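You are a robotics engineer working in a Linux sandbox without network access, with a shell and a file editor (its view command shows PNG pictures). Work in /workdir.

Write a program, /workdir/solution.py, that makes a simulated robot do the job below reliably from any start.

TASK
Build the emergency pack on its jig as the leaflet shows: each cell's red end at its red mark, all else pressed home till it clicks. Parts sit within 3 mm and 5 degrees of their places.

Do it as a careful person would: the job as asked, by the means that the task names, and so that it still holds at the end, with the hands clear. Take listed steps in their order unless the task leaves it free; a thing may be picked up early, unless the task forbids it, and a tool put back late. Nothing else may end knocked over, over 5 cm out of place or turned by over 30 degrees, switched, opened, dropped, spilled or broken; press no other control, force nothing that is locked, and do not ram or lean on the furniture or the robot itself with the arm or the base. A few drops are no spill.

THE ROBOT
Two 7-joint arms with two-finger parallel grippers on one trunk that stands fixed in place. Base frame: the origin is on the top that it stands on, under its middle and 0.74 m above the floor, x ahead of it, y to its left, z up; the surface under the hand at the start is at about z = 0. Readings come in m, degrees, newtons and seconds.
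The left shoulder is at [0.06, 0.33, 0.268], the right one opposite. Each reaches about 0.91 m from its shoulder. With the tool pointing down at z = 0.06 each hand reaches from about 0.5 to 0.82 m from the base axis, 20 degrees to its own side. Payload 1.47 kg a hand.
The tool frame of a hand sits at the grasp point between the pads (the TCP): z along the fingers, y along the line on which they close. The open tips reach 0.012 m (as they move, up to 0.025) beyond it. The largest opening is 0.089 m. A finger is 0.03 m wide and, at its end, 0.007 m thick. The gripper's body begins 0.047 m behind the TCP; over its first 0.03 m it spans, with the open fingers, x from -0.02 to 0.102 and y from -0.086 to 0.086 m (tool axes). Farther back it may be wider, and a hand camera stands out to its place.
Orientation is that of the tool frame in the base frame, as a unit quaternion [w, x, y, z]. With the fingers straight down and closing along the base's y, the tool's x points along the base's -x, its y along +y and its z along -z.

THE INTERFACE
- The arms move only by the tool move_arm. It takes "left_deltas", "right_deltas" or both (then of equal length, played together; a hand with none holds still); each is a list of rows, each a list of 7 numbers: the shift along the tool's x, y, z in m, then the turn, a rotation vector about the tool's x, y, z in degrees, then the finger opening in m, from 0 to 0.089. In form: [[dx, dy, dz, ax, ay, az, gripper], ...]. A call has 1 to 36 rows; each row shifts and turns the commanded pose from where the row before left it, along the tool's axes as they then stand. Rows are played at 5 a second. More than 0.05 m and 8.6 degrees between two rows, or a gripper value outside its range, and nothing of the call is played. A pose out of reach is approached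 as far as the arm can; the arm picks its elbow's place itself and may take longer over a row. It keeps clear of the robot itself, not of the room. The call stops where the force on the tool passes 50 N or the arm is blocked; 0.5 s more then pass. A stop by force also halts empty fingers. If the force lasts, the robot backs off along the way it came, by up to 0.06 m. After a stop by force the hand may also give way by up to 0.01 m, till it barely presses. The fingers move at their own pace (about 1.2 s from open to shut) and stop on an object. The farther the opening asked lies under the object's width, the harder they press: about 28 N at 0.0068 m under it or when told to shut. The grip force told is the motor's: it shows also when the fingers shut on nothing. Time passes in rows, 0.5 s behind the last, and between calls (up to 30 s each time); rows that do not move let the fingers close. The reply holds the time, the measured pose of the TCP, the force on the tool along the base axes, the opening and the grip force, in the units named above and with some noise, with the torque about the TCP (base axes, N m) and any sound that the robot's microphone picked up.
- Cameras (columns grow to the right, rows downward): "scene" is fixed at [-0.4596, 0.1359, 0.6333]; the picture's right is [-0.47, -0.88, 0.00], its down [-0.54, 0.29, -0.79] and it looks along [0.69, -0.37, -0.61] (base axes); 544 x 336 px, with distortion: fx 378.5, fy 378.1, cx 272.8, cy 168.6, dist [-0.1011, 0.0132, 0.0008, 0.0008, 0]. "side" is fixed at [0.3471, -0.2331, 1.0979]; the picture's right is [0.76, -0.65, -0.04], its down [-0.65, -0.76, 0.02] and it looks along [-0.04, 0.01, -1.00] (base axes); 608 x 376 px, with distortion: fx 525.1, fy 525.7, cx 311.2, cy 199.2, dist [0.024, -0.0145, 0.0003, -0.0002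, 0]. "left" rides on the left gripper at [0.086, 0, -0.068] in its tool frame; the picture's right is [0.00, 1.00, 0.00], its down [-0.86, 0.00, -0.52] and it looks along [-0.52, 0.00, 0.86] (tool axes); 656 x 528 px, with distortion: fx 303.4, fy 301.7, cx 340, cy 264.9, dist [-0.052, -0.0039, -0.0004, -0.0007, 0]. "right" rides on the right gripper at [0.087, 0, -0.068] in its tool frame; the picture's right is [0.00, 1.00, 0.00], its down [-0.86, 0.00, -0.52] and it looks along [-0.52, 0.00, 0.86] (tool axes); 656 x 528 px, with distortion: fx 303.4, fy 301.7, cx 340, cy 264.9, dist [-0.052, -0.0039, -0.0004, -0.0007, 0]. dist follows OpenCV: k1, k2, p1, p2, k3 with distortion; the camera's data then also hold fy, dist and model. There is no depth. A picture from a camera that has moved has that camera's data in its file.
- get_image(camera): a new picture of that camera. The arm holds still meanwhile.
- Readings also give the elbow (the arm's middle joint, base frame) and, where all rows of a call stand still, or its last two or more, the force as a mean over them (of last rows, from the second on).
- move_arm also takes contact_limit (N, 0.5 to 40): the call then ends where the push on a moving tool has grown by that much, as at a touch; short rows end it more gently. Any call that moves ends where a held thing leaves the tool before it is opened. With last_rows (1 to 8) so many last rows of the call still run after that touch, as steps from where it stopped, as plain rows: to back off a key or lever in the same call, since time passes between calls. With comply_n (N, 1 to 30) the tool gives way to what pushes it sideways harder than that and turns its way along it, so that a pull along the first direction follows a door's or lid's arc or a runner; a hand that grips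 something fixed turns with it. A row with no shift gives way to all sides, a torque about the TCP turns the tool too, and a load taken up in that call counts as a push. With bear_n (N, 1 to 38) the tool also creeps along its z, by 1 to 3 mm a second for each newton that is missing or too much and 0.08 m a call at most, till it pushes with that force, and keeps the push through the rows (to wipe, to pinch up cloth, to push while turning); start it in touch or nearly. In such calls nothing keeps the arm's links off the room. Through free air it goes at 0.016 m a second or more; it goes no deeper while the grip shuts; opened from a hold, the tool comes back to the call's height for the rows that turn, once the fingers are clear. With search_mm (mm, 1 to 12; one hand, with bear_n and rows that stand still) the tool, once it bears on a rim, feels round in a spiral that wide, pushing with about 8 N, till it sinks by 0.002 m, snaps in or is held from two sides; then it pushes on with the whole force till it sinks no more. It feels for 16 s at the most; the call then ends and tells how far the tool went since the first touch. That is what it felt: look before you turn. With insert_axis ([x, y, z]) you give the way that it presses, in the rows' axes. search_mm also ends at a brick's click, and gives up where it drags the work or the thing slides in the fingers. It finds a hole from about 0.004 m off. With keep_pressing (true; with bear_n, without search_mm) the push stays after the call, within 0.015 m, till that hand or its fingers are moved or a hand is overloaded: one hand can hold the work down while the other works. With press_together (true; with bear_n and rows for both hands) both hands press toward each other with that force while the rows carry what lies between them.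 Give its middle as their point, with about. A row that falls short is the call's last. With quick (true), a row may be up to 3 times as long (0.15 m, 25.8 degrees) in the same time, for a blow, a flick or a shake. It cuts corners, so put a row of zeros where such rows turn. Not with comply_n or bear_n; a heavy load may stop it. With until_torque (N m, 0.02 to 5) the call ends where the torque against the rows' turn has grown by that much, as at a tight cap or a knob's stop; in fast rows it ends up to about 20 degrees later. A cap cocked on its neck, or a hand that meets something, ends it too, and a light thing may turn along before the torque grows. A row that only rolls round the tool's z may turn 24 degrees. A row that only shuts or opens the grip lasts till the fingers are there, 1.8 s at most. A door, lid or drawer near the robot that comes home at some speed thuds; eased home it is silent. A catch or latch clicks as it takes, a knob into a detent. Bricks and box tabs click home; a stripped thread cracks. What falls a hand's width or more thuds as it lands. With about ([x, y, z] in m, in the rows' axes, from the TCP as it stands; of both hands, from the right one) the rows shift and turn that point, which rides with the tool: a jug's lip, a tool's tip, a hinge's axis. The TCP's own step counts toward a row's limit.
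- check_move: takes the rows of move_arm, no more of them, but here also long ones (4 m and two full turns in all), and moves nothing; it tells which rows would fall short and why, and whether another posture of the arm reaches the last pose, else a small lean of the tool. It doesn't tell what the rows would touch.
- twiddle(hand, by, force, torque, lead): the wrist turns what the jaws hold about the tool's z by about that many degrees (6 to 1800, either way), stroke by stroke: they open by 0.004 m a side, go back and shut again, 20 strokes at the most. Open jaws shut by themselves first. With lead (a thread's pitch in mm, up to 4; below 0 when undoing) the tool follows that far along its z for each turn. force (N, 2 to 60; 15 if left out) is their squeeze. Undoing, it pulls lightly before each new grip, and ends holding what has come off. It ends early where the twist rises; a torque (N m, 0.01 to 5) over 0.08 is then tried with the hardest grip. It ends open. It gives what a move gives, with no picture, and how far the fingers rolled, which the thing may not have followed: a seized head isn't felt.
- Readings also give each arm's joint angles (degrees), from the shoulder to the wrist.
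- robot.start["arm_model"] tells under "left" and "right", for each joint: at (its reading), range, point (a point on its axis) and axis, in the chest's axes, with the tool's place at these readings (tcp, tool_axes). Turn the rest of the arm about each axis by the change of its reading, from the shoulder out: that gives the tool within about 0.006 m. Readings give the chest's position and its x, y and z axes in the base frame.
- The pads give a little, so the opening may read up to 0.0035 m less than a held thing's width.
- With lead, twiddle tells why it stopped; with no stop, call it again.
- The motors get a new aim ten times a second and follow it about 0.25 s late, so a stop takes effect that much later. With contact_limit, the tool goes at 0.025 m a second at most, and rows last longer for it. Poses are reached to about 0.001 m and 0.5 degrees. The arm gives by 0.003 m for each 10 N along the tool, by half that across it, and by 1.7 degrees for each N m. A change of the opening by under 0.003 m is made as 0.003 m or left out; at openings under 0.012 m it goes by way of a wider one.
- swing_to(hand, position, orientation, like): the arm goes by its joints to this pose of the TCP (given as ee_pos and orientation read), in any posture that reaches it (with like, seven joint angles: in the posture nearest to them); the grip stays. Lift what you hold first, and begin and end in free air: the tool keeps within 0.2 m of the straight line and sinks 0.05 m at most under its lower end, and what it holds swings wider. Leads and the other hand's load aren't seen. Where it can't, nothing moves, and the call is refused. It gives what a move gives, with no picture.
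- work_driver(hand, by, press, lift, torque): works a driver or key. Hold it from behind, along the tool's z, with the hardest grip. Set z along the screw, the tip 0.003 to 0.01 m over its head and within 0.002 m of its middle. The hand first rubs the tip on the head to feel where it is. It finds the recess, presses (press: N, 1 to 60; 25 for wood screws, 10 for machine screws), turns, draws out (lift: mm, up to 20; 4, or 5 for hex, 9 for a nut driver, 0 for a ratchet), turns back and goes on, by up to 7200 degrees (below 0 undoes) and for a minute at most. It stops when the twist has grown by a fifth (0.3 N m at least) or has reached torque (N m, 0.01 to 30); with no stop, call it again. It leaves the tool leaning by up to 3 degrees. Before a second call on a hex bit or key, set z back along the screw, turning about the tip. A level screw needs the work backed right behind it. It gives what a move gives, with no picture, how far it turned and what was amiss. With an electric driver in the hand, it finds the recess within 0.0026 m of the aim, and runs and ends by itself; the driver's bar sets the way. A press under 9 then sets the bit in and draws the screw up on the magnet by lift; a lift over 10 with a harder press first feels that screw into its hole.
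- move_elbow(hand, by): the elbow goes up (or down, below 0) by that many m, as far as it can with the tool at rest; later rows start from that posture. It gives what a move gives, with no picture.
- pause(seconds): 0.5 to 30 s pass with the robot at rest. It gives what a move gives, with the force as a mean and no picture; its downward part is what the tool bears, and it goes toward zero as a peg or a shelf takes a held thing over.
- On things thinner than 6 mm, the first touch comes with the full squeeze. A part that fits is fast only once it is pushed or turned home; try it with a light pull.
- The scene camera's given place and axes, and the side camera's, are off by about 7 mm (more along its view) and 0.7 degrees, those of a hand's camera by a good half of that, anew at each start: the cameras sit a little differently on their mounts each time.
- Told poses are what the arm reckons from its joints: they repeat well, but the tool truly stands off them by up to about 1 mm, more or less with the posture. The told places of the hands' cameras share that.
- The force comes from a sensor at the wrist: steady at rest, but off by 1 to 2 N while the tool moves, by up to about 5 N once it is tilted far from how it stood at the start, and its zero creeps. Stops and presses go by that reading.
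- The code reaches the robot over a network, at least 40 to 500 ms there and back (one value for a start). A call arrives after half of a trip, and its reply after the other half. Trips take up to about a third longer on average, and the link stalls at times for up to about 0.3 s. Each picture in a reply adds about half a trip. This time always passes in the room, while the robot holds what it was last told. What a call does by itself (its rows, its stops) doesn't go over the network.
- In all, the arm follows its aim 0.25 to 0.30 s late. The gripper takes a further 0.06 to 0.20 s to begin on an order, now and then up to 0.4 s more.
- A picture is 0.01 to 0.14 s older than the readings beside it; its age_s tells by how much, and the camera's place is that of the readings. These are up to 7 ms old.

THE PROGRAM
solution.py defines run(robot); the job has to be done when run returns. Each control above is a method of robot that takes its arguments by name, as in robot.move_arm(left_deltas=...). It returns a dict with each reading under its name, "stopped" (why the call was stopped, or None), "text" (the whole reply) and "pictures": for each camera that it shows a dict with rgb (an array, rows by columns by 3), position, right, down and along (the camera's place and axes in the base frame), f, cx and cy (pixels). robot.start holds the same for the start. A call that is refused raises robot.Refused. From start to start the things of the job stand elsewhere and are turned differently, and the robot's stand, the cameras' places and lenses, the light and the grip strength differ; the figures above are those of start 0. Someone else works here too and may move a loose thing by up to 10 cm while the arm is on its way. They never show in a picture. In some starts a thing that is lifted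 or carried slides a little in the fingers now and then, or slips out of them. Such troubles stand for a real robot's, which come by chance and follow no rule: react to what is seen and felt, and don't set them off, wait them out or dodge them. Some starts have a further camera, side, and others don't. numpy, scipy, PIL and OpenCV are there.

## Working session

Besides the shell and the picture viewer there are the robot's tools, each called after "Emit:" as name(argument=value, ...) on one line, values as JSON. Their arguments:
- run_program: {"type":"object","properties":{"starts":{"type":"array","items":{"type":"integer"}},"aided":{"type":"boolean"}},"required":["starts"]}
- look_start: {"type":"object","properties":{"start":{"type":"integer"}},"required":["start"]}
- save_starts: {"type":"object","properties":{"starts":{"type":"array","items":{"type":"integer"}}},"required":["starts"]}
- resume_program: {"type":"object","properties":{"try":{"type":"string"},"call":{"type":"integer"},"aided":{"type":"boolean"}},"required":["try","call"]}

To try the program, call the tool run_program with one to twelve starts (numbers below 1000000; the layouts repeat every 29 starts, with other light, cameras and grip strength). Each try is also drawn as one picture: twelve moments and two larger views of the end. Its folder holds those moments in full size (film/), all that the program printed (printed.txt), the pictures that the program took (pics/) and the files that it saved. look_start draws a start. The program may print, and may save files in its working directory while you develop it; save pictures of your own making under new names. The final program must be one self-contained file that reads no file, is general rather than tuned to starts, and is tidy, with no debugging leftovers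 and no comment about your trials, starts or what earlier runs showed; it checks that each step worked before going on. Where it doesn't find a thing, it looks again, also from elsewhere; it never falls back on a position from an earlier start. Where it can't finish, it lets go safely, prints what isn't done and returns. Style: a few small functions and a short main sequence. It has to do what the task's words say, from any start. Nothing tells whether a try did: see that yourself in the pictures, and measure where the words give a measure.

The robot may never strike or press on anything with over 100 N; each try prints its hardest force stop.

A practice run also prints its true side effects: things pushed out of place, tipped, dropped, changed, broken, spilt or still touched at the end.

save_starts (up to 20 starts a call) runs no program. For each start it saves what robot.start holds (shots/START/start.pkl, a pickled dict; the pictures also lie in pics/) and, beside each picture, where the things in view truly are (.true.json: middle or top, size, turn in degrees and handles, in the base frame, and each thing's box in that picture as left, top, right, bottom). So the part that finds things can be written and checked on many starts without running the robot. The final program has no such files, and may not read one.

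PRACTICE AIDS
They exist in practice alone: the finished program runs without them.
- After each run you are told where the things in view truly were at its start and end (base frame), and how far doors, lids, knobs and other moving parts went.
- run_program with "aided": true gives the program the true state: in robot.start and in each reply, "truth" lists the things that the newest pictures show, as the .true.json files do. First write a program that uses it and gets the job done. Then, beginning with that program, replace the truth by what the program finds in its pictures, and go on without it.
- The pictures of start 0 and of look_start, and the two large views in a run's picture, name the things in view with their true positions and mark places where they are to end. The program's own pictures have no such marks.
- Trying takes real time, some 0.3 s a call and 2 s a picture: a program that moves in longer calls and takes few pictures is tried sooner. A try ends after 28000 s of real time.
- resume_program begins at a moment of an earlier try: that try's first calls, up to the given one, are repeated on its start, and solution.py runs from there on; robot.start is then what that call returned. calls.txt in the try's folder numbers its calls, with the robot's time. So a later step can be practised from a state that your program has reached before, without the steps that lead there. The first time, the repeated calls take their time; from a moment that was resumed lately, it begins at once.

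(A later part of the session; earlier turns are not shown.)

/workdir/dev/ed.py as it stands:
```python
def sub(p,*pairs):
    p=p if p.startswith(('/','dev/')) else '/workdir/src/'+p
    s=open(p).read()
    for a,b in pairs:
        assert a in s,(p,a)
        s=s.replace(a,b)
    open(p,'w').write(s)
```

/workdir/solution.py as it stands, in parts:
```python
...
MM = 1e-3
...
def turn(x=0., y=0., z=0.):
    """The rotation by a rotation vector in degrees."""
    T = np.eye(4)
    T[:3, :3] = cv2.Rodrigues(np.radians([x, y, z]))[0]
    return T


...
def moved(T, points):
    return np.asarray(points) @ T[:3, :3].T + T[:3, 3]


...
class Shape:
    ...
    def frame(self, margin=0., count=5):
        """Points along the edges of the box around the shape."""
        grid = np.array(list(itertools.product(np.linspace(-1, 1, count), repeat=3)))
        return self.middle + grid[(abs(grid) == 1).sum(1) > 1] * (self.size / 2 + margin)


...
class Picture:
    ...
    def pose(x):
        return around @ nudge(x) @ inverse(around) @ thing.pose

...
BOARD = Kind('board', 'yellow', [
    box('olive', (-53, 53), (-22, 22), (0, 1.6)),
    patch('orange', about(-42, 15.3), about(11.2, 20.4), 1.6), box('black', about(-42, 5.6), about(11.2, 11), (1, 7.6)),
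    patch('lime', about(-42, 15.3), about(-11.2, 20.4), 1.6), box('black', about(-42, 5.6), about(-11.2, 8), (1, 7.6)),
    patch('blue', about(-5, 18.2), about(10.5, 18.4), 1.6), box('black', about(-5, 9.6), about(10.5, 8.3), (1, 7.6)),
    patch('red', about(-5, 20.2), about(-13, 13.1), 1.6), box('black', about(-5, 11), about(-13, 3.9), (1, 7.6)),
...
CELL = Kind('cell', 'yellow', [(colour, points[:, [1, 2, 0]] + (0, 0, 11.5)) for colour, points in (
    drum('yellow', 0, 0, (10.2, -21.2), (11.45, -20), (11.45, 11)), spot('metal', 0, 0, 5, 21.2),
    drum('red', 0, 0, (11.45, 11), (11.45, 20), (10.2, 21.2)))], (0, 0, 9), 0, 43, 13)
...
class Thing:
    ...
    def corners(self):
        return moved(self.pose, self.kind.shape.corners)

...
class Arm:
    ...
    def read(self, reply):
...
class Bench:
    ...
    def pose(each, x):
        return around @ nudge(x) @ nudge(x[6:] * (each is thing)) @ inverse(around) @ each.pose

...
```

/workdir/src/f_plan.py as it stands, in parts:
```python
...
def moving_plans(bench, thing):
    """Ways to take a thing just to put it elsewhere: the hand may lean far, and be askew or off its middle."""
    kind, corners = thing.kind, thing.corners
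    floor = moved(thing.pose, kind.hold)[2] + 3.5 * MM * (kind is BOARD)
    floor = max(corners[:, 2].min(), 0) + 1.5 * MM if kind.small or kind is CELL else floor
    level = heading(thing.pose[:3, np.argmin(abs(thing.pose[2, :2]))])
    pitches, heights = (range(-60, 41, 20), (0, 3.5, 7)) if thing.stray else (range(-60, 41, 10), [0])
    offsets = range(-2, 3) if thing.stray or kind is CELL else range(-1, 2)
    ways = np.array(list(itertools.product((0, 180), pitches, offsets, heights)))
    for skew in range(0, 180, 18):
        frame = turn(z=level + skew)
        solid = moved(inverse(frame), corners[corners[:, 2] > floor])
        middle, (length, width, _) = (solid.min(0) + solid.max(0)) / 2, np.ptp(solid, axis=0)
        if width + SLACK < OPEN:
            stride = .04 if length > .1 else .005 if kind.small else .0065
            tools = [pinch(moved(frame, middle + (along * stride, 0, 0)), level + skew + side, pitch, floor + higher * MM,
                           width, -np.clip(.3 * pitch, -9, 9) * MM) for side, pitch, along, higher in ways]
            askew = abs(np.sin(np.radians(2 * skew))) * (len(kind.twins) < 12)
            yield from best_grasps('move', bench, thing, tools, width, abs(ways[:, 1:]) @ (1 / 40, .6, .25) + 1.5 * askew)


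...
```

```bash
cd /workdir; cat src/e_bench.py
```

```text
# ---------------------------------------------------------------- the bench

BENCH = np.array([.64, .43])  # half sizes; the jig is in the middle, partitions stand beyond its +x and +y
SQUARE = .01


def viewpoints(target, distance, pitches):
    """Tool poses all round a target that have it in the free middle of the hand camera's picture."""
    aim = np.array([.0865, 0, -.068]) + distance * np.array([-.36, 0, .93])
    return np.array([shift(*target) @ down(yaw, pitch) @ shift(*-aim) for yaw in range(0, 360, 20) for pitch in pitches])


def sameness(sights, target, pictures):
    """A cost for directions from a target that are like those of earlier pictures."""
    return sum(3 * (sights @ (picture.eye - target) / np.linalg.norm(picture.eye - target)) ** 4 for picture in pictures)


class Bench:
    """What is known of the bench: the jig, the leaflet, the parts, and which squares have been seen, and seen bare."""

    def __init__(self, robot):
        self.robot, self.clicked = robot, False
        self.arms = [Arm(robot, name, self) for name in ('left', 'right')]
        self.stand = stand_blocks([arm.chain.foot for arm in self.arms])
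        self.jig = self.leaflet = None
        self.loose, self.seated, self.failures, self.misses = [], [], 0, 0
        self.grid = np.stack(np.meshgrid(*[np.arange(SQUARE / 2 - half, half, SQUARE) for half in BENCH], [0]), -1)[:, :, 0]
        self.seen, self.bare = np.zeros((2, *self.grid.shape[:2]), bool)

    @property
    def things(self):
        return [self.jig, *self.seated, *self.loose]

    @property
    def wanted(self):
        return [kind for kind in KINDS if any(kind is step.kind for step in STEPS[len(self.seated):])]

    def parent(self, step):
        return next(thing for thing in (self.jig, *self.seated) if thing.kind is step.parent)

    def seat(self, step):
        return self.parent(step).pose @ step.seat

    @property
    def squares(self):
        return moved(self.jig.pose, self.grid)

    def under(self, blocks, margin):
        """Which squares lie within a margin of these obstacles."""
        return clearance(balls_at(self.squares), blocks).reshape(self.bare.shape) < margin

    def footprint(self, thing):
        """The squares that become bare when a thing is taken away; a cell leaves its rack behind."""
        return self.under([] if thing.kind is CELL else [thing.block()], .015)

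    @property
    def tall(self):
        """What stands up from the bench: the robot's stand and the leaflet with its prop."""
        if self.leaflet is None:
            return self.stand
        sheet, foot = self.leaflet.pose, self.leaflet.pose @ inverse(LEAN)
        return self.stand + [block(sheet @ shift(0, .153, -.038), (.215, .153, .035)),
                             block(sheet @ shift(0, .19, -.035), (.21, .115, .035), .012),
                             block(foot @ shift(0, .155, .09), (.21, .04, .09), .012)]

    @property
    def fixed(self):
        """The tall things and the partitions; only the fingers may come close to those, down at the bench."""
        return self.tall + [block(self.jig.pose @ shift(*side * (BENCH + 2 + out), low + 2), (2, 2, 2))
                            for side in np.eye(2) for out, low in ((.005, -1), (-.01, .08))]

    def dress(self, picture, taker=None):
        """Tells a picture what is in view, and hides the robot, the leaflet and the room in it."""
        if taker:
            tool = inverse(taker.mount @ taker.correction)
            picture.riders = {Thing(hand_kind(round(taker.width / MM)), taker.pose): tool}
            if taker.load:
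                picture.riders[taker.load] = tool @ taker.held
        picture.scene = [self.leaflet, self.jig, *self.seated] if self.leaflet else []
        blocks = [*self.tall]
        for arm in self.arms:
            links = arm.balls(arm.q, arm.opening)[1][0]
            blocks += [block(shift(*b[:3]), (0, 0, 0), b[3]) for b in links] if arm is taker else arm.blocks(arm.q)

        def covered(rays):
            mask = blocked(picture.eye, rays, blocks) | (rays[:, 2] > -.1)
            for thing, local in picture.riders.items():
                mask |= thing.kind.shape.hit(local, rays @ picture.camera[:3, :3])[1] >= 0
            return mask

        def beyond(rays, height, margin):
            points = picture.eye + rays * (height - picture.eye[2]) / np.minimum(rays[:, 2:], -.1)
            return (abs(moved(inverse(self.jig.pose), points)[:, :2]) > BENCH + margin).any(1)

        picture.hide(covered)
        if self.leaflet:
            picture.hide(lambda rays: beyond(rays, .025, .01))
            picture.hide(lambda rays: beyond(rays, 0, -.01), CELL.shape.colours)

    def find_jig(self):
        """Finds the jig, and the leaflet behind it, which tells the jig's ends apart."""
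        shots = self.robot.start['pictures']
        for attempt in range(5):
            pictures = [Picture(data) for data in shots.values()]
            for name, picture in zip(shots, pictures):
                self.dress(picture, next((arm for arm in self.arms if arm.name == name), None))
            jigs = [jig for picture in pictures for jig in candidates(picture, JIG, [])]
            votes = {jig: sum(other.score for other in jigs if gap(jig.pose, other.pose)[0] < .04) for jig in jigs}
            if max(votes.values(), default=0) > .9:
                self.jig = max(jigs, key=lambda jig: votes[jig] + jig.score - .2 * jig.distance)
                if self.find_leaflet(pictures):
                    return
            for arm in self.arms:
                arm.line(raised(arm.pose, .02) @ turn(z=-35 * np.sign(arm.q[6]) * arm.chain.sense), contact_limit=8)
            shots = {name: self.robot.get_image(camera=name)['pictures'][name] for name in shots}
        raise Trouble('the jig and the leaflet were not found')

    def find_leaflet(self, pictures):
        sheet = np.random.default_rng(0).uniform((-.26, -.05, 0), (.26, .355, 0), (400, 3))
        on_it = np.where((abs(sheet - LEAFLET.shape.middle) < LEAFLET.shape.size / 2)[:, :2].all(1), 1, -1)
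        paper = np.zeros(len(COLOURS))
        paper[[CODE['grey'], CODE['bench'], CODE['wall']]] = .5, -1, -1

        def rate(poses):
            points = (poses @ LEAN)[:, None, :3, 3] + sheet @ (poses @ LEAN)[:, :3, :3].transpose(0, 2, 1)
            return sum(paper[picture.colour_at(picture.project(points))] @ on_it for picture in pictures) / len(sheet)

        behind = planar(*np.meshgrid(np.arange(-.2, .21, .03), np.arange(.05, .28, .025), (-8, 0, 8)))
        sides = [self.jig.pose, self.jig.pose @ turn(z=180)]
        (pose, score), side = max(((climb(rate, side @ behind, .02, 5), side) for side in sides), key=lambda s: s[0][1])
        log('leaflet', score, [float(round(climb(rate, side @ behind, .02)[1], 2)) for side in sides])  #dev
        if score > .5:
            leaflet = Thing(LEAFLET, pose @ LEAN)
            leaflet.pose = settle(leaflet, pictures, (8, 5), (5, 5, 0, 0, 0, 2))[0]
            self.jig.pose, self.leaflet = side, leaflet
        return self.leaflet is not None

    def make_room(self):
        """Folds each arm into a posture, turned away from the work, in which it waits."""
        for arm in self.arms:
            q = np.radians([(yaw, shoulder, 0, elbow, 0, 180 - shoulder - elbow, 0) for yaw in range(-90, 86, 5)
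                            for shoulder, elbow in ((-22, 108), (-22, 90), (-8, 75))])
            hands = arm.chain.forward(q)[0][:, :2, 3]
            work, mate = (np.linalg.norm(hands - spot, axis=1) for spot in (self.jig.pose[:2, 3], arm.other.chain.foot))
            worth = np.minimum(work, .55) + np.minimum(mate, .8) - .05 * abs(q[:, 0] - q[work.argmin(), 0]) + .1 * q[:, 3]
            arm.rest = q[np.argmax(worth + 50 * arm.room(q, self.fixed, OPEN))]
        with contextlib.suppress(Trouble):
            self.arms[1].park()
        for arm in self.arms:
            arm.park()

    def look(self, target, distance, arms=None, pitches=(25, 0, -20), wish=lambda sights: 0):
        """Takes a hand camera to where it sees the target; wish is the cost of each direction from the target."""
        for farther, leans in (((1, 1.35), pitches), ((1, 1.5, 2.2), (40, 20, -10, -35, -50, -60))):
            poses = np.concatenate([viewpoints(target, distance * factor, leans) for factor in farther])
            for arm, posture in self.best_views(target, poses, distance, arms or self.arms, wish)[:4]:
                with contextlib.suppress(Trouble):
                    arm.prepare_grip(OPEN)
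                    arm.swing(posture)
                    return arm, arm.picture()
        raise Trouble('no camera can get a view of the place')

    def best_views(self, target, poses, distance, arms, wish):
        """The arms and postures that take these tool poses with a free sight of the target, the best first."""
        sights = poses[:, :3, :3] @ self.arms[0].mount[:3, 3] + poses[:, :3, 3] - target
        lines = target + sights[:, None] * np.linspace(.1, 1, 10)[:, None]
        hidden = clearance(np.concatenate([lines, 0 * lines[..., :1]], 2), self.tall) < 0
        lengths = np.linalg.norm(sights, axis=1)
        options = []
        for arm in arms:
            q, cost = arm.costs(poses, OPEN, self.things, margin=.01)
            cost += wish(sights / lengths[:, None]) + 3 * (lengths / distance - 1) + 9 * hidden
            cost += .12 * abs(q - arm.q).max(1)
            options += [(c, arm, posture) for c, posture in zip(cost, q) if c < 9]
        return [option[1:] for option in sorted(options, key=lambda option: option[0])]

    def views_of_jig(self):
        """Pictures from all round the jig, each with the arm that took it, its pose and its posture."""
        for arm in self.arms:
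            for along, way, pitch in ((-.09, 90, -10), (.09, 90, 20), (.03, 180, 0), (0, 270, 20), (-.03, 0, 10)):
                side = self.jig.pose[:3, :3] @ turn(z=way)[:3, 0]
                with contextlib.suppress(Trouble):
                    picture = self.look(moved(self.jig.pose, (along, 0, 0)), .23, [arm], (pitch, 0, 35),
                                        lambda sights: 2 - 4 * sights @ side)[1]
                    yield picture, arm, arm.pose, arm.q

    def fit_arms(self, views):
        """Finds the jig's exact place and the errors of the joints and the hand cameras; returns how well they fit."""
        rough, taken = self.jig.pose, {arm: [view[0] for view in views if view[1] is arm] for _, arm, _, _ in views}

        def assume(x):
            self.jig.pose = rough @ nudge(x)
            for arm, own in zip(self.arms, x[6:].reshape(2, -1)):
                arm.correction, arm.errors = nudge(own), np.radians(own[6:])
            for picture, arm, pose, q in views:
                picture.camera = arm.true(pose, q) @ arm.mount @ arm.correction
            return ([inverse(view[0].camera) @ self.jig.pose for view in views]
                    + [inverse(arm.mount @ arm.correction) for arm in taken])

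        x, support = adjust([(view[0], self.jig) for view in views] + [(blend(taken[arm]), FINGERS) for arm in taken],
                            assume, (5, 5, 0, 0, 0, 2, *2 * (3, 3, 6, .35, .35, .35, *7 * [.03])), (16, 10, 5, 3, 2, 2))
        assume(x)
        log('calibrated', x[:6], x[6:19], x[19:], support)  #dev
        return support

    def calibrate(self):
        """Checks the arms and their cameras against the jig, and takes in what else those pictures show."""
        views = list(self.views_of_jig())
        pictures = [view[0] for view in views]
        if len(pictures) < 3:
            raise Trouble('the hand cameras could not get round the jig')
        self.jig.pose = settle(self.jig, pictures, (40, 30, 20), (20, 20, 0, 0, 0, 4))[0]
        if self.fit_arms(views) < .4:
            raise Trouble('the cameras could not be checked against the jig')
        pose, support = settle(self.leaflet, pictures, (30, 20, 10, 4), (15, 15, 0, 0, 0, 4))
        log('leaflet', inverse(self.leaflet.pose @ inverse(LEAN)) @ pose[:, 3] * 1e3, support)  #dev
        if support > .25:
            self.leaflet.pose = pose
        for picture in pictures:
            self.update(picture)

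    def update(self, picture):
        """Takes in the loose parts that a picture shows, and forgets those that it shows to be gone."""
        squares = self.squares
        colours = picture.colour_at(picture.project(squares))
        near = np.linalg.norm(squares - picture.eye, axis=2) < .5
        self.seen |= near & (colours != CODE['hidden'])
        self.bare |= near & (colours == CODE['bench'])
        for thing in list(self.loose):
            colours = picture.colour_at(picture.project(moved(thing.pose, thing.kind.shape.skin[0])))
            if np.mean(colours == CODE['bench']) > .7 and np.linalg.norm(thing.middle - picture.eye) < .4:
                self.loose.remove(thing)
        for thing in detect(picture, self.wanted, [self.jig, *self.seated]):
            rivals = [other for other in self.loose if overlap(thing, other)]
            if thing.merit > .2 and all(thing.merit > other.merit for other in rivals):
                self.loose = [other for other in self.loose if other not in rivals] + [thing]
        log_things(self)  #dev

    def explore(self, near):
        """Looks at a stretch of the bench near a point that has not been seen yet, if there is one."""
        squares = self.squares
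        feet = np.min([np.linalg.norm(squares[..., :2] - arm.chain.foot, axis=2) for arm in self.arms], 0)
        unseen = ~self.seen & (feet < .9) & ~self.under(self.tall, .015) & (abs(self.grid[..., :2]) < BENCH - .02).all(2)
        unseen &= ~self.under([block(self.leaflet.pose @ inverse(LEAN) @ shift(y=.5), (.23, .45, 1))], 0)
        worth = cv2.blur(unseen.astype(float), (21, 21)) * unseen
        if worth.max() < .02:
            return False
        target = squares[np.unravel_index(np.argmax(worth * np.exp(-np.linalg.norm(squares - near, axis=2) / .15)), feet.shape)]
        self.seen |= np.linalg.norm(squares - target, axis=2) < .04
        with contextlib.suppress(Trouble):
            self.update(self.look(target, .3, pitches=(10, -5, -20))[1])
        return True

    def openness(self, spots, points, thing):
        """How far the points, taken to each of the spots, stay from anything but bare bench and this thing."""
        free = self.bare | self.footprint(thing)
        free &= ~self.under([other.block() for other in self.things if other is not thing] + self.tall, .006)
        distance = (cv2.distanceTransform(np.pad(free, 1).astype(np.uint8), cv2.DIST_L2, 5) - .5) * SQUARE
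        local = inverse(self.jig.pose) @ spots
        places = points @ local[:, :2, :3].transpose(0, 2, 1) + local[:, None, :2, 3]
        return sample(distance, (places + BENCH) / SQUARE + .5).min(1)

    def suspects(self, kind):
        """The loose things that may be of a kind, the likeliest first; small ones are easily mistaken from afar."""
        return sorted((thing for thing in self.loose if thing.kind is kind or kind.small and thing.kind.small
                       and not thing.sure and FAMILY[thing.kind.mark] == FAMILY[kind.mark]),
                      key=lambda thing: -thing.score - (thing.kind is kind) - thing.sure - 3 * thing.stray)

    def survey(self):
        """Looks over the bench until there is something for each step."""
        for _ in range(10):
            alikes = [(kind.small and FAMILY[kind.mark]) or kind.name for kind, _, _ in STEPS]
            found = [(t.kind.small and FAMILY[t.kind.mark]) or t.kind.name for t in self.loose if t.score > .65]
            if all(found.count(key) >= alikes.count(key) for key in alikes) or not self.explore(self.jig.middle):
                return

    def close_look(self, thing):
        """A picture of a thing from near by; of a small one aslant, so that its sides show."""
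        others = [other.block() for other in self.things if other is not thing]

        def wish(sights):
            screened = clearance(balls_at(thing.middle + .015 * sights), others) < .012
            return thing.kind.small * (5 * np.maximum(0, sights[:, 2] - .7) + 2 * screened)

        return self.look(thing.middle, .09 + .4 * thing.kind.shape.size.max(), pitches=(25, 5, -20), wish=wish)[1]

    def examine(self, thing):
        """Looks closely at a thing until it is clear what it is and how it lies; None if it is not there."""
        expected, picture = thing, self.close_look(thing)
        self.update(picture)
        near = [other for other in self.suspects(thing.kind) if np.linalg.norm(other.middle - thing.middle) < .02]
        if not near:
            return None
        thing, pictures = near[0], [picture]
        if thing.kind.small:
            kinds = [kind for kind in self.wanted if kind.small and FAMILY[kind.mark] == FAMILY[thing.kind.mark]]
            while True:
                best, second, *_ = guesses = identify(kinds, pictures, thing.middle, expected)
                log_guesses(guesses)  #dev
                if best.score > second.score + .15 or len(pictures) == 3:
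                    break
                bottoms = -np.array([best.pose[:3, 2], second.pose[:3, 2]])
                pictures.append(self.look(best.middle, .1, wish=lambda sights: (
                    3 - 4 * (sights @ bottoms.T).max(1) + sameness(sights, best.middle, pictures)))[1])
            thing.kind, thing.pose, thing.lead = best.kind, best.pose, min(.2, best.score - second.score)
        thing.sure = True
        return thing

    def look_round(self, place, distance):
        """Three pictures of a place from different sides."""
        pictures = []
        for _ in range(3):
            pictures.append(self.look(place, distance, wish=lambda sights: sameness(sights, place, pictures))[1])
        return pictures

    def rummage(self, step, place):
        """Looks for a part near a place, however it may lie; returns it if it is astray on or against other things."""
        for second in (False, True):
            pictures = self.look_round(place, .14 + .3 * step.kind.shape.size.max())
            for picture in pictures:
                picture.scene += [other for other in self.loose if other.score > .7]
            thing = locate(step.kind, pictures, self.seat(step))
            if thing is None:
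                for picture in pictures:
                    self.update(picture)
                return None
            others = [other.block() for other in (self.leaflet, *self.things) if other.score > .6]
            thing.stray = (clearance(balls_at(moved(thing.pose, step.kind.shape.frame())), others).min() < 8 * MM
                           or thing.corners[:, 2].min() > 5 * MM or not step.kind.small and thing.pose[2, 2] < .995)
            if second or not thing.stray or np.linalg.norm((thing.middle - place)[:2]) < .035:
                self.loose.append(thing)
                return thing if thing.stray else None
            place = thing.middle

    def follow_up(self, step, suspect, thorough):
        """The part that a suspect turns out to be, or None."""
        self.loose.remove(suspect)
        with contextlib.suppress(Trouble):
            thing = None if suspect.stray or thorough else self.examine(suspect)
            if thing is None and (suspect.stray or suspect.score > .8 and suspect.kind is step.kind):
                return self.rummage(step, suspect.middle)
            return thing
        return None

    def find(self, step):
        """The loose part for a step, freshly examined."""
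        last, rounds = self.jig.middle, 0
        for looks in range(40):
            thing = next(iter(self.suspects(step.kind)), None)
            if thing:
                last = last if looks else thing.middle
                thing = self.follow_up(step, thing, not looks and self.failures % 4 == 3)
            elif not rounds or not self.explore(last):
                if rounds == 2:
                    break
                thing = self.rummage(step, self.jig.middle) if rounds else None
                self.seen[:], rounds = False, rounds + 1
            if thing and thing.kind is step.kind:
                return thing
        self.misses += 1
        raise (Trouble if self.misses < 4 else Failure)(f'no {step.kind.name} was found')
```

```bash
cd /workdir; ./r <<'E'
from ed import *
sub('f_plan.py',
("""    floor = moved(thing.pose, kind.hold)[2] + 3.5 * MM * (kind is BOARD)
    floor = max(corners[:, 2].min(), 0) + 1.5 * MM if kind.small or kind is CELL else floor
""","""    usual, lowest = moved(thing.pose, kind.hold)[2] + 3.5 * MM * (kind is BOARD), max(corners[:, 2].min(), 0) + 1.5 * MM
"""),
("""        frame = turn(z=level + skew)
""","""        frame = turn(z=level + skew)
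        floor = lowest if kind.small or kind is CELL and abs(frame[:3, 1] @ thing.pose[:3, 1]) > .9 else usual
"""))
E
python3 dev/build.py final; wc solution.py; grep -n "log(\|log_\|#dev" solution.py | head; python3 -c "import ast;ast.parse(open('solution.py').read())"; python3 -m pyflakes solution.py 2>&1 | head; cat dev/build.py
```

```text
1952 lines
  1952  12845 101015 solution.py
575:    return np.exp((shares * np.log(matches + .03)).sum(1) / shares.sum(1)) * clear
python3.13: No module named pyflakes
"""build.py [final] [resume=RUN:CALL] [stop=N] [extra=file]"""
import sys,glob,pickle,zlib,base64,re
opts=dict((a.split('=')+[''])[:2] for a in sys.argv[1:])
s=''.join(open(f).read() for f in sorted(glob.glob('/workdir/src/*.py'))).rstrip()+'\n'
if 'final' in opts:
    s=''.join(l for l in s.splitlines(True) if not l.rstrip().endswith('#dev'))
else:
    if 'extra' in opts: s+='\n\n'+open(opts['extra']).read()
    s+=open('/workdir/dev/hooks.py').read()
    if 'resume' in opts:
        r,c=opts['resume'].split(':'); D=pickle.load(open(glob.glob(f'/workdir/runs/{r}*/dev.pkl')[0],'rb'))
        c=int(c)
        if c not in D['states']:
            g=D['states'][max(k for k in D['states'] if k<=c)] if any(k<=c for k in D['states']) else D['start']
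            D['states'][c]=dict([p for p in D['pics'] if p['call']==c][0],seen=g['seen'],bare=g['bare'])
        s+=f"\nDEV['resume'] = {base64.b64encode(zlib.compress(pickle.dumps((int(c),D['states'][int(c)]))))!r}\n"
    if 'maxfail' in opts: s+=f"DEV['maxfail'] = {opts['maxfail']}\n"
    if 'top' in opts: s+=f"DEV['top'] = {opts['top'].split(',')}\n"
    if 'drop' in opts: s+=f"DEV['drop'] = {opts['drop']!r}\n"
    if 'stop' in opts: s+=f"DEV['stop'] = {opts['stop']}\n"
compile(s,'solution.py','exec')
open('/workdir/solution.py','w').write(s); print(len(s.splitlines()),'lines')
```

```bash
cd /workdir; python3 dev/build.py maxfail=14; cat dev/hooks.py; cat dev/show.sh; for l in 27 18 20 24 2 8; do echo -n "$((145+l)) "; done
```

```text
2185 lines


# ---------------------------------------------------------------- dev hooks
import pickle, time, base64, zlib, traceback
np.set_printoptions(suppress=True, linewidth=200)
DEV = dict(calls=0, pics=[], states={}, truth=None, t=0., resume=None, stop=99)
ALL = {k.name: k for k in (*KINDS, JIG, LEAFLET)}


LOG = open('log.txt', 'w', buffering=1)


def log(*a):
    print(f"[{DEV['calls']}]", *[np.round(v, 2) if isinstance(v, (float, np.ndarray, np.floating)) else v for v in a], file=LOG)


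def pack(t):
    return t and (t.kind.name, t.pose.copy(), t.distance, t.score, t.sure, t.stray, t.lead)


def unpack(p):
    if p is None:
        return None
    t = Thing(ALL[p[0]], *p[1:4]); t.sure = p[4]; t.stray = len(p) > 5 and p[5]; t.lead = p[6] if len(p) > 6 else .2
    return t


def dump(bench, grids=True):
    return dict(jig=pack(bench.jig), leaflet=pack(bench.leaflet), loose=[pack(t) for t in bench.loose], seated=[pack(t) for t in bench.seated],
                seen=bench.seen.copy() if grids else None, bare=bench.bare.copy() if grids else None, failures=bench.failures, clicked=bench.clicked,
                arms=[dict({k: getattr(a, k) for k in ('opening', 'held', 'rest', 'correction', 'errors', 'mount', 'q', 'pose', 'aim', 'width', 'chain_data', 'holding')}, trail=a.trail[-12:], refused=list(a.refused), load=pack(a.load)) for a in bench.arms])


def restore(robot, s):
    bench = object.__new__(globals().get('_Bench', Bench))
    bench.robot, bench.arms = robot, []
    for name, d in zip(('left', 'right'), s['arms']):
        a = Arm.__new__(Arm); a.__dict__.update(d); a.robot, a.name, a.bench, a.load = robot, name, bench, unpack(d['load'])
        a.aim = d.get('aim', a.pose); a.errors = d.get('errors', np.zeros(7)); a.trail = list(d.get('trail', [])); a.refused = list(d.get('refused', [])); a.holding = d.get('holding', a.width); a.squeeze = 28; a.stops = 0; a.chain = Chain(*a.chain_data); bench.arms.append(a)
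    bench.stand = stand_blocks([arm.chain.foot for arm in bench.arms])
    bench.grid = np.stack(np.meshgrid(*[np.arange(SQUARE / 2 - half, half, SQUARE) for half in BENCH], [0]), -1)[:, :, 0]
    bench.jig, bench.leaflet, bench.failures, bench.seen, bench.bare = unpack(s['jig']), unpack(s['leaflet']), s['failures'], s['seen'], s['bare']
    bench.misses, bench.clicked = 0, s.get('clicked', False)
    bench.loose, bench.seated = [unpack(p) for p in s['loose']], [unpack(p) for p in s['seated']]
    return bench


def log_picture(arm, picture):
    DEV['pics'].append(dict(dump(arm.bench, False), call=DEV['calls'], arm=arm.name))


def log_swing(arm, q, reply):
    if reply['stopped'] or abs(arm.q - q).max() > .3:
        log('SWING', arm.name, np.degrees(arm.q - q), reply["stopped"])


def notes(reply):
    skip = ('time_s', 'left_', 'right_', 'chest', 'truth', 'left joints', 'right joints', 'stops so far')
    return ' | '.join(l for l in reply['text'].split('\n') if l.strip() and not l.startswith(skip)).replace('the force on the tool changed by as much as was asked; the commanded pose now lies on the row\'s line, as far along as the tool got', 'touch')[:420]


def log_move(arm, rows, options, reply):
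    extra = notes(reply)
    log('   ', arm.name[0], len(rows), np.sum(rows, 0)[:3] * 1e3, {k: v for k, v in options.items() if k not in ('insert_axis', 'comply_n')} or '', 'z', arm.pose[2, 3] * 1e3, 'e', ((inverse(arm.aim) @ arm.pose)[:3, 3] * 1e3).round(1),
        'F', arm.force, 'w', arm.width * 1e3, reply[arm.name + '_grasp_force'], extra)


def log_things(bench):
    log('things', ' '.join(f"{t.kind.name[:4]}({t.middle[0]*1e3:.0f},{t.middle[1]*1e3:.0f},{t.score:.2f})" for t in bench.loose if not getattr(t, 'told', 0)))
    for t in bench.loose:
        t.told = 1


def log_guesses(guesses):
    log('guess', ' '.join(f"{t.kind.name[:4]}:{t.score:.2f}/{t.pose[2,2]:.0f}/{heading(t.pose[:,2]):.0f}" for t in guesses[:4]))


def log_truth(bench, thing):
    truth = DEV['truth']
    truth = truth.get('things') if isinstance(truth, dict) else truth
    if truth:
        t = min(truth, key=lambda t: np.linalg.norm(np.subtract(t['centre'], thing.middle)))
        log('truth', t['name'], (np.subtract(t['centre'], thing.middle)) * 1e3, 'yaw', t['yaw'], heading(thing.pose[:, 0]), 'tilt', t.get('tilt'))


def log_located(thing, seat):
    log('located', *([thing.kind.name, thing.middle * 1e3, 'from seat', (inverse(seat) @ thing.pose)[:3, 3] * 1e3, rotation_vector(inverse(seat) @ thing.pose), thing.score, thing.sure] if thing else [None]))
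    if thing:
        log_truth(None, thing)


def log_plan(bench, thing, plan):
    log('plan', thing.kind.name, plan.purpose, plan.arm.name, plan.cost, 'at', thing.middle * 1e3, 'pitch', np.degrees(np.arcsin((plan.pose @ plan.grasp)[2, 0])), '' if plan.goal is None else plan.goal[:3, 3] * 1e3)


def log_failure(bench, trouble):
    DEV['fails'] = DEV.get('fails', 0) + 1
    DEV['states'][DEV['calls']] = dump(bench)
    log('FAILURE', DEV['fails'], trouble)
    if DEV['fails'] >= DEV.get('maxfail', 99):
        raise SystemExit


def log_state(bench):
    DEV['states'][DEV['calls']] = dump(bench)
    log('STATE', len(bench.seated), STEPS[len(bench.seated)][0].name, 't', DEV['t'], 'cpu', time.process_time())
    if len(bench.seated) >= DEV['stop']:
        raise SystemExit


class Counted:
    def __init__(self, robot):
        self.robot = robot

    def __getattr__(self, name):
        f = getattr(self.robot, name)
        if name in ('start', 'Refused'):
            return f

        def call(**k):
            reply = f(**k)
            DEV['calls'] += 1
            DEV['t'] = reply.get('time_s', DEV['t'])
            DEV['truth'] = reply.get('truth') or DEV['truth']
            return reply
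        return call


_run, _prepare, _arm_init = run, prepare, Arm.__init__


def _init(self, robot, name, bench):
    self.chain_data = robot.start['arm_model'][name], np.array(robot.start['chest position'])
    _arm_init(self, robot, name, bench)


Arm.__init__ = _init


_Bench = Bench


def prepare(bench):
    if not DEV['resume']:
        _prepare(bench)


def Bench(robot):
    if DEV['resume']:
        DEV['calls'], s = pickle.loads(zlib.decompress(base64.b64decode(DEV['resume'])))
        DEV['start'] = s
        return restore(robot, s)
    return _Bench(robot)


def run(robot):
    try:
        _run(Counted(robot))
    except SystemExit:
        pass
    except Exception:
        print(traceback.format_exc()); log(traceback.format_exc())
    log('END t', DEV['t'], 'cpu', time.process_time()); print('calls', DEV['calls'], 't', DEV['t'], 'cpu', round(time.process_time()))
    pickle.dump(DEV, open('dev.pkl', 'wb'))


_sits_well = sits_well


def sits_well(bench, picture, thing, parent):
    ok = _sits_well(bench, picture, thing, parent)
    log_truth(bench, thing)
    if thing.kind.name in DEV.get('top', []):
        DEV['top'].remove(thing.kind.name)
        return False
    return ok


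_line_up = line_up


def line_up(bench, arm, step):
    n = len(bench.seated)
    mode = DEV.get('drop', '').ljust(15, '-')[n]
    if mode != '-' and n not in DEV.setdefault('dropped', []):
        DEV['dropped'].append(n)
        rng = np.random.default_rng(n + int(abs(bench.jig.pose[0, 3]) * 1e4))
        tool = bench.seat(step) @ inverse(arm.held)
        top = max(t.corners[:, 2].max() for t in (bench.jig, *bench.seated))
        height = top + .012 - bench.seat(step)[2, 3]
        hover(arm, tool, height)
        if mode == 'a':
            arm.line(raised(tool, rng.uniform(step.kind.entry + .002, height)), .004)
        else:
            d = bench.jig.pose[:3, :3] @ (rng.uniform(-.04, .04), rng.uniform(-.035, .035), 0)
            arm.line(spun(raised(tool, height + rng.uniform(0, .012)), tool[:3, 3], d[0], d[1], rng.uniform(-25, 25)))
        load, arm.load = arm.load, None
        arm.grip(min(OPEN, arm.width + .02))
        log('DROP', mode, step.kind.name)
        load.pose, load.stray = arm.pose @ arm.held, True
        load.pose[2, 3] = .01
        bench.loose.append(load)
        raise Trouble('dropped for practice')
    return _line_up(bench, arm, step)
#!/bin/bash
# show.sh RUN FROM TO [all]
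if [ -n "$4" ]; then F='^$'; else F='^\[[0-9]*\]     [lr] '; fi
grep -av "$F" /workdir/runs/$1/log.txt | awk -F'[][]' -v a=$2 -v b=$3 '$2>=a && $2<=b' | cut -c1-${W:-200}
172 163 165 169 147 153 
```

Emit:
run_program(starts=[172,163,165,169,147,153], aided=true)

```text
start 172: the program ran to its end; ended at 811 s after 764 calls; force stops 0; side effects: none; picture: runs/039_start172/film.png
truly, at the start (base frame, m): white pack case middle [0.259, 0.094, 0.008], turned -86.0 degrees; charger board middle [0.458, 0.428, 0.01], turned 35.0 degrees; yellow cell middle [0.255, -0.157, 0.015], turned -90.0 degrees; yellow cell middle [0.255, -0.205, 0.015], turned -90.0 degrees; yellow cell middle [0.255, -0.253, 0.015], turned -90.0 degrees; blue relay middle [0.121, 0.039, 0.009], turned -41.0 degrees; red fuse middle [0.169, 0.188, 0.006], turned -157.0 degrees; orange mains terminal middle [0.444, 0.243, 0.007], turned -124.0 degrees; green lamp terminal middle [0.121, 0.266, 0.007], turned -86.0 degrees; cord grip middle [0.183, 0.012, 0.006], turned -18.0 degrees; cord grip middle [0.175, 0.287, 0.006], turned -43.0 degrees; long pack lid middle [0.422, -0.274, 0.015], turned -20.0 degrees; grey terminal cover middle [0.48, -0.101, 0.015], turned -99.0 degrees; red test button middle [0.13, -0.113, 0.007], turned 115.0 degrees; green charge lens middle [0.454, -0.017, 0.007], turned 57.0 degrees; emergency pack leaflet middle [0.637, 0.072, 0.133], turned -90.0 degrees
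truly, at the end (base frame, m): white pack case middle [0.363, 0.053, 0.018], turned -90.0 degrees; charger board middle [0.362, 0.095, 0.026], turned -90.0 degrees; yellow cell middle [0.255, -0.157, 0.015], turned -90.0 degrees; yellow cell middle [0.255, -0.205, 0.015], turned -90.0 degrees; yellow cell middle [0.255, -0.253, 0.015], turned -90.0 degrees; blue relay middle [0.373, 0.1, 0.027], turned -90.0 degrees; red fuse middle [0.349, 0.1, 0.026], turned -90.0 degrees; orange mains terminal middle [0.444, 0.243, 0.007], turned -124.0 degrees; green lamp terminal middle [0.118, 0.268, 0.007], turned -92.0 degrees; cord grip middle [0.183, 0.012, 0.006], turned -18.0 degrees; cord grip middle [0.175, 0.287, 0.006], turned -43.0 degrees; long pack lid middle [0.422, -0.274, 0.015], turned -20.0 degrees; grey terminal cover middle [0.48, -0.101, 0.015], turned -99.0 degrees; red test button middle [0.13, -0.113, 0.007], turned 115.0 degrees; green charge lens middle [0.454, -0.017, 0.007], turned 57.0 degrees
Trying again: the fingers did not close on the fuse.
Trying again: the fingers did not close on the green terminal.
Trying again: the right arm was refused: it found no way there; nothing moved.
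Trying again: the right arm was refused: it found no way there; nothing moved.
Trying again: the left arm was refused: it found no way there; nothing moved.
Trying again: the left arm was refused: it found no way there; nothing moved.
Trying again: the left arm was refused: it found no way there; nothing moved.
Trying again: the right arm was refused: it found no way there; nothing moved.
Trying again: the left arm was refused: it found no way there; nothing moved.
Trying again: the right arm was refused: it found no way there; nothing moved.
Trying again: the left arm was refused: it found no way there; nothing moved.
Trying again: the left arm was refused: it found no way there; nothing moved.
Trying again: the left arm was refused: it found no way there; nothing moved.
Trying again: the right arm was refused: it found no way there; nothing moved.
calls 458 t 811.0 cpu 111

start 163: the program ran to its end; ended at 1177 s after 734 calls; force stops 1, the hardest at 50 N; side effects: none; picture: runs/039_start163/film.png
truly, at the start (base frame, m): white pack case middle [0.142, -0.131, 0.008], turned 64.0 degrees; charger board middle [0.33, 0.161, 0.01], turned -160.0 degrees; yellow cell middle [0.249, -0.372, 0.015], turned -91.0 degrees; yellow cell middle [0.248, -0.42, 0.015], turned -91.0 degrees; yellow cell middle [0.248, -0.468, 0.015], turned -91.0 degrees; blue relay middle [0.466, 0.002, 0.009], turned -83.0 degrees; red fuse middle [0.545, 0.08, 0.006], turned -86.0 degrees; orange mains terminal middle [0.109, 0.094, 0.007], turned -148.0 degrees; green lamp terminal middle [0.478, -0.089, 0.007], turned -54.0 degrees; cord grip middle [0.056, 0.132, 0.006], turned -22.0 degrees; cord grip middle [0.309, 0.079, 0.006], turned 45.0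 degrees; long pack lid middle [0.364, -0.503, 0.015], turned 68.0 degrees; grey terminal cover middle [0.145, -0.437, 0.015], turned 47.0 degrees; red test button middle [0.521, -0.197, 0.007], turned 161.0 degrees; green charge lens middle [0.517, -0.09, 0.007], turned -6.0 degrees; emergency pack leaflet middle [0.653, -0.206, 0.133], turned -94.0 degrees
truly, at the end (base frame, m): white pack case middle [0.362, -0.164, 0.018], turned -91.0 degrees; charger board middle [0.362, -0.122, 0.026], turned -91.0 degrees; yellow cell middle [0.361, -0.198, 0.026], turned -90.0 degrees; yellow cell middle [0.36, -0.232, 0.026], turned 89.0 degrees; yellow cell middle [0.36, -0.266, 0.026], turned -91.0 degrees; blue relay middle [0.373, -0.117, 0.027], turned 88.0 degrees; orange mains terminal middle [0.374, -0.08, 0.026], turned -91.0 degrees; green lamp terminal middle [0.352, -0.08, 0.026], turned 89.0 degrees; cord grip middle [0.352, -0.053, 0.023], turned 89.0 degrees; cord grip middle [0.376, -0.053, 0.023], turned 89.0 degrees; long pack lid middle [0.361, -0.196, 0.029], turned -91.0 degrees; grey terminal cover middle [0.364, -0.066, 0.029], turned -91.0 degrees; red test button middle [0.363, -0.126, 0.047], turned -76.0 degrees; green charge lens middle [0.362, -0.161, 0.047], turned 101.0 degrees
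Trying again: the cord grip is no longer where it was seen.
The pack is built.
calls 732 t 1176.9 cpu 69

start 165: the program ran to its end; ended at 1263 s after 723 calls; force stops 0; side effects: none; picture: runs/039_start165/film.png
truly, at the start (base frame, m): white pack case middle [0.225, -0.21, 0.008], turned -47.0 degrees; charger board middle [0.148, 0.076, 0.01], turned 143.0 degrees; yellow cell middle [0.424, -0.406, 0.015], turned -45.0 degrees; yellow cell middle [0.458, -0.44, 0.015], turned -45.0 degrees; yellow cell middle [0.492, -0.474, 0.015], turned -45.0 degrees; blue relay middle [0.408, -0.065, 0.009], turned 109.0 degrees; red fuse middle [0.089, -0.098, 0.006], turned 39.0 degrees; orange mains terminal middle [0.3, -0.004, 0.007], turned 84.0 degrees; green lamp terminal middle [0.336, -0.025, 0.007], turned 140.0 degrees; cord grip middle [0.19, -0.01, 0.006], turned -10.0 degrees; cord grip middle [0.041, -0.066, 0.006], turned -33.0 degrees; long pack lid middle [0.258, -0.467, 0.015], turned -37.0 degrees; grey terminal cover middle [0.635, -0.419, 0.015], turned -5.0 degrees; red test button middle [0.3, -0.38, 0.007], turned -150.0 degrees; green charge lens middle [0.488, -0.139, 0.007], turned 162.0 degrees; emergency pack leaflet middle [0.632, -0.087, 0.133], turned -47.0 degrees
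truly, at the end (base frame, m): white pack case middle [0.353, -0.18, 0.018], turned -45.0 degrees; charger board middle [0.323, -0.15, 0.026], turned -45.0 degrees; yellow cell middle [0.425, -0.253, 0.025], turned -45.0 degrees; yellow cell middle [0.401, -0.229, 0.025], turned 135.0 degrees; yellow cell middle [0.376, -0.205, 0.025], turned -46.0 degrees; blue relay middle [0.327, -0.139, 0.027], turned -45.0 degrees; red fuse middle [0.31, -0.155, 0.026], turned -45.0 degrees; orange mains terminal middle [0.301, -0.112, 0.026], turned 135.0 degrees; green lamp terminal middle [0.286, -0.128, 0.026], turned -45.0 degrees; cord grip middle [0.283, -0.093, 0.023], turned -45.0 degrees; cord grip middle [0.266, -0.11, 0.023], turned -45.0 degrees; long pack lid middle [0.375, -0.203, 0.029], turned -45.0 degrees; grey terminal cover middle [0.284, -0.111, 0.029], turned -45.0 degrees; red test button middle [0.325, -0.153, 0.047], turned -120.0 degrees; green charge lens middle [0.35, -0.178, 0.048], turned 84.0 degrees
Trying again: the lens slipped out of the fingers.
Trying again: the lens slipped out of the fingers.
The pack is built.
calls 720 t 1262.7 cpu 75

start 169: the program ran to its end; ended at 1097 s after 631 calls; force stops 0; side effects: none; picture: runs/039_start169/film.png
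truly, at the start (base frame, m): white pack case middle [0.33, -0.27, 0.008], turned -37.0 degrees; charger board middle [0.206, 0.033, 0.01], turned 143.0 degrees; yellow cell middle [0.474, -0.388, 0.015], turned -39.0 degrees; yellow cell middle [0.511, -0.418, 0.015], turned -39.0 degrees; yellow cell middle [0.549, -0.448, 0.015], turned -39.0 degrees; blue relay middle [0.108, -0.054, 0.009], turned -24.0 degrees; red fuse middle [0.135, -0.138, 0.006], turned -67.0 degrees; orange mains terminal middle [0.074, -0.08, 0.007], turned 143.0 degrees; green lamp terminal middle [0.302, 0.077, 0.007], turned 80.0 degrees; cord grip middle [0.28, -0.336, 0.006], turned -109.0 degrees; cord grip middle [0.198, -0.148, 0.006], turned 30.0 degrees; long pack lid middle [0.632, -0.326, 0.015], turned -38.0 degrees; grey terminal cover middle [0.449, -0.574, 0.015], turned -16.0 degrees; red test button middle [0.446, -0.058, 0.007], turned -174.0 degrees; green charge lens middle [0.713, -0.266, 0.007], turned 177.0 degrees; emergency pack leaflet middle [0.603, -0.014, 0.133], turned -37.0 degrees
truly, at the end (base frame, m): white pack case middle [0.377, -0.171, 0.018], turned -39.0 degrees; charger board middle [0.344, -0.146, 0.026], turned -38.0 degrees; yellow cell middle [0.458, -0.234, 0.025], turned -39.0 degrees; yellow cell middle [0.404, -0.192, 0.026], turned -41.0 degrees; yellow cell middle [0.431, -0.213, 0.025], turned 141.0 degrees; blue relay middle [0.347, -0.134, 0.027], turned 141.0 degrees; red fuse middle [0.332, -0.153, 0.026], turned -38.0 degrees; orange mains terminal middle [0.319, -0.111, 0.026], turned 141.0 degrees; green lamp terminal middle [0.305, -0.128, 0.026], turned -38.0 degrees; cord grip middle [0.298, -0.093, 0.023], turned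 -39.0 degrees; cord grip middle [0.283, -0.111, 0.023], turned -36.0 degrees; long pack lid middle [0.402, -0.191, 0.029], turned -39.0 degrees; grey terminal cover middle [0.301, -0.11, 0.029], turned -39.0 degrees; red test button middle [0.347, -0.148, 0.047], turned 68.0 degrees; green charge lens middle [0.375, -0.169, 0.047], turned 45.0 degrees
The pack is built.
calls 631 t 1096.8 cpu 102

start 147: the program ran to its end; ended at 993 s after 640 calls; force stops 1, the hardest at 50 N; side effects: none; picture: runs/039_start147/film.png
truly, at the start (base frame, m): white pack case middle [0.234, -0.048, 0.008], turned -89.0 degrees; charger board middle [0.361, 0.196, 0.01], turned -106.0 degrees; yellow cell middle [0.239, -0.258, 0.015], turned -89.0 degrees; yellow cell middle [0.241, -0.306, 0.015], turned -89.0 degrees; yellow cell middle [0.242, -0.354, 0.015], turned -89.0 degrees; blue relay middle [0.439, 0.244, 0.009], turned 23.0 degrees; red fuse middle [0.082, 0.047, 0.006], turned 1.0 degrees; orange mains terminal middle [0.143, -0.023, 0.007], turned -54.0 degrees; green lamp terminal middle [0.058, 0.144, 0.007], turned -58.0 degrees; cord grip middle [0.434, 0.067, 0.006], turned -2.0 degrees; cord grip middle [0.157, 0.307, 0.006], turned 159.0 degrees; long pack lid middle [0.323, -0.491, 0.015], turned 92.0 degrees; grey terminal cover middle [0.106, -0.123, 0.015], turned -73.0 degrees; red test button middle [0.44, -0.119, 0.007], turned 37.0 degrees; green charge lens middle [0.322, -0.368, 0.007], turned 48.0 degrees; emergency pack leaflet middle [0.638, -0.048, 0.133], turned -90.0 degrees
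truly, at the end (base frame, m): white pack case middle [0.344, -0.046, 0.018], turned -89.0 degrees; charger board middle [0.342, -0.003, 0.026], turned -89.0 degrees; yellow cell middle [0.239, -0.258, 0.015], turned -89.0 degrees; yellow cell middle [0.241, -0.306, 0.015], turned -89.0 degrees; yellow cell middle [0.242, -0.354, 0.015], turned -89.0 degrees; blue relay middle [0.353, 0.002, 0.027], turned -89.0 degrees; red fuse middle [0.329, 0.001, 0.026], turned -89.0 degrees; orange mains terminal middle [0.352, 0.039, 0.026], turned 91.0 degrees; green lamp terminal middle [0.33, 0.038, 0.026], turned 91.0 degrees; cord grip middle [0.329, 0.065, 0.023], turned 91.0 degrees; cord grip middle [0.157, 0.307, 0.006], turned 159.0 degrees; long pack lid middle [0.323, -0.491, 0.015], turned 92.0 degrees; grey terminal cover middle [0.106, -0.123, 0.015], turned -73.0 degrees; red test button middle [0.44, -0.119, 0.007], turned 37.0 degrees; green charge lens middle [0.322, -0.368, 0.007], turned 48.0 degrees
Trying again: the right arm was refused: it found no way there; nothing moved.
Trying again: the right arm was refused: it found no way there; nothing moved.
Trying again: the left arm was refused: it found no way there; nothing moved.
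Trying again: the right arm was refused: it found no way there; nothing moved.
Trying again: the right arm was refused: it found no way there; nothing moved.
Trying again: the right arm was refused: it found no way there; nothing moved.
Trying again: the right arm was refused: it found no way there; nothing moved.
Trying again: the left arm was refused: it found no way there; nothing moved.
Trying again: the right arm was refused: it found no way there; nothing moved.
Trying again: the right arm was refused: it found no way there; nothing moved.
Trying again: the right arm was refused: it found no way there; nothing moved.
Trying again: the left arm was refused: it found no way there; nothing moved.
Trying again: the right arm was refused: it found no way there; nothing moved.
Trying again: the right arm was refused: it found no way there; nothing moved.
calls 590 t 992.5 cpu 85

start 153: the program ran to its end; ended at 1644 s after 998 calls; force stops 0; side effects: none; picture: runs/039_start153/film.png
truly, at the start (base frame, m): white pack case middle [0.201, -0.062, 0.008], turned -93.0 degrees; charger board middle [0.339, 0.166, 0.01], turned -81.0 degrees; yellow cell middle [0.191, -0.272, 0.015], turned -93.0 degrees; yellow cell middle [0.189, -0.32, 0.015], turned -93.0 degrees; yellow cell middle [0.187, -0.368, 0.015], turned -93.0 degrees; blue relay middle [0.472, 0.067, 0.009], turned 80.0 degrees; red fuse middle [0.41, -0.071, 0.006], turned -132.0 degrees; orange mains terminal middle [0.433, -0.024, 0.007], turned -80.0 degrees; green lamp terminal middle [0.351, 0.302, 0.007], turned 66.0 degrees; cord grip middle [0.114, -0.097, 0.006], turned -145.0 degrees; cord grip middle [0.222, 0.275, 0.006], turned -12.0 degrees; long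 pack lid middle [0.309, -0.342, 0.015], turned 91.0 degrees; grey terminal cover middle [0.025, -0.118, 0.015], turned -169.0 degrees; red test button middle [0.383, -0.403, 0.007], turned 2.0 degrees; green charge lens middle [0.271, -0.504, 0.007], turned -37.0 degrees; emergency pack leaflet middle [0.614, -0.094, 0.133], turned -89.0 degrees
truly, at the end (base frame, m): white pack case middle [0.31, -0.068, 0.018], turned -93.0 degrees; charger board middle [0.312, -0.025, 0.026], turned -93.0 degrees; yellow cell middle [0.31, -0.102, 0.026], turned -92.0 degrees; yellow cell middle [0.308, -0.136, 0.026], turned 88.0 degrees; yellow cell middle [0.306, -0.17, 0.025], turned -93.0 degrees; blue relay middle [0.323, -0.021, 0.027], turned -93.0 degrees; red fuse middle [0.299, -0.02, 0.026], turned -93.0 degrees; orange mains terminal middle [0.325, 0.016, 0.026], turned -93.0 degrees; green lamp terminal middle [0.303, 0.017, 0.026], turned 87.0 degrees; cord grip middle [0.304, 0.044, 0.023], turned -92.0 degrees; cord grip middle [0.328, 0.042, 0.023], turned -92.0 degrees; long pack lid middle [0.254, -0.458, 0.029], turned 92.0 degrees; grey terminal cover middle [0.025, -0.118, 0.015], turned -169.0 degrees; red test button middle [0.383, -0.403, 0.007], turned 2.0 degrees; green charge lens middle [0.326, -0.603, 0.008], turned -19.0 degrees
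truly, parts that move: die-cut box lid flap turns from 90 (shut) to 0 (open) degrees: 0 at the start, 0 to 0 on the way, 0 at the end
Trying again: the green terminal is no longer where it was seen.
Trying again: the fingers met something on the way to the cell.
Trying again: no lid was found.
Trying again: no lid was found.
Trying again: no lid was found.
Stopped: no lid was found. Not fitted: lid, cover, lens, button
calls 997 t 1643.7 cpu 128
```

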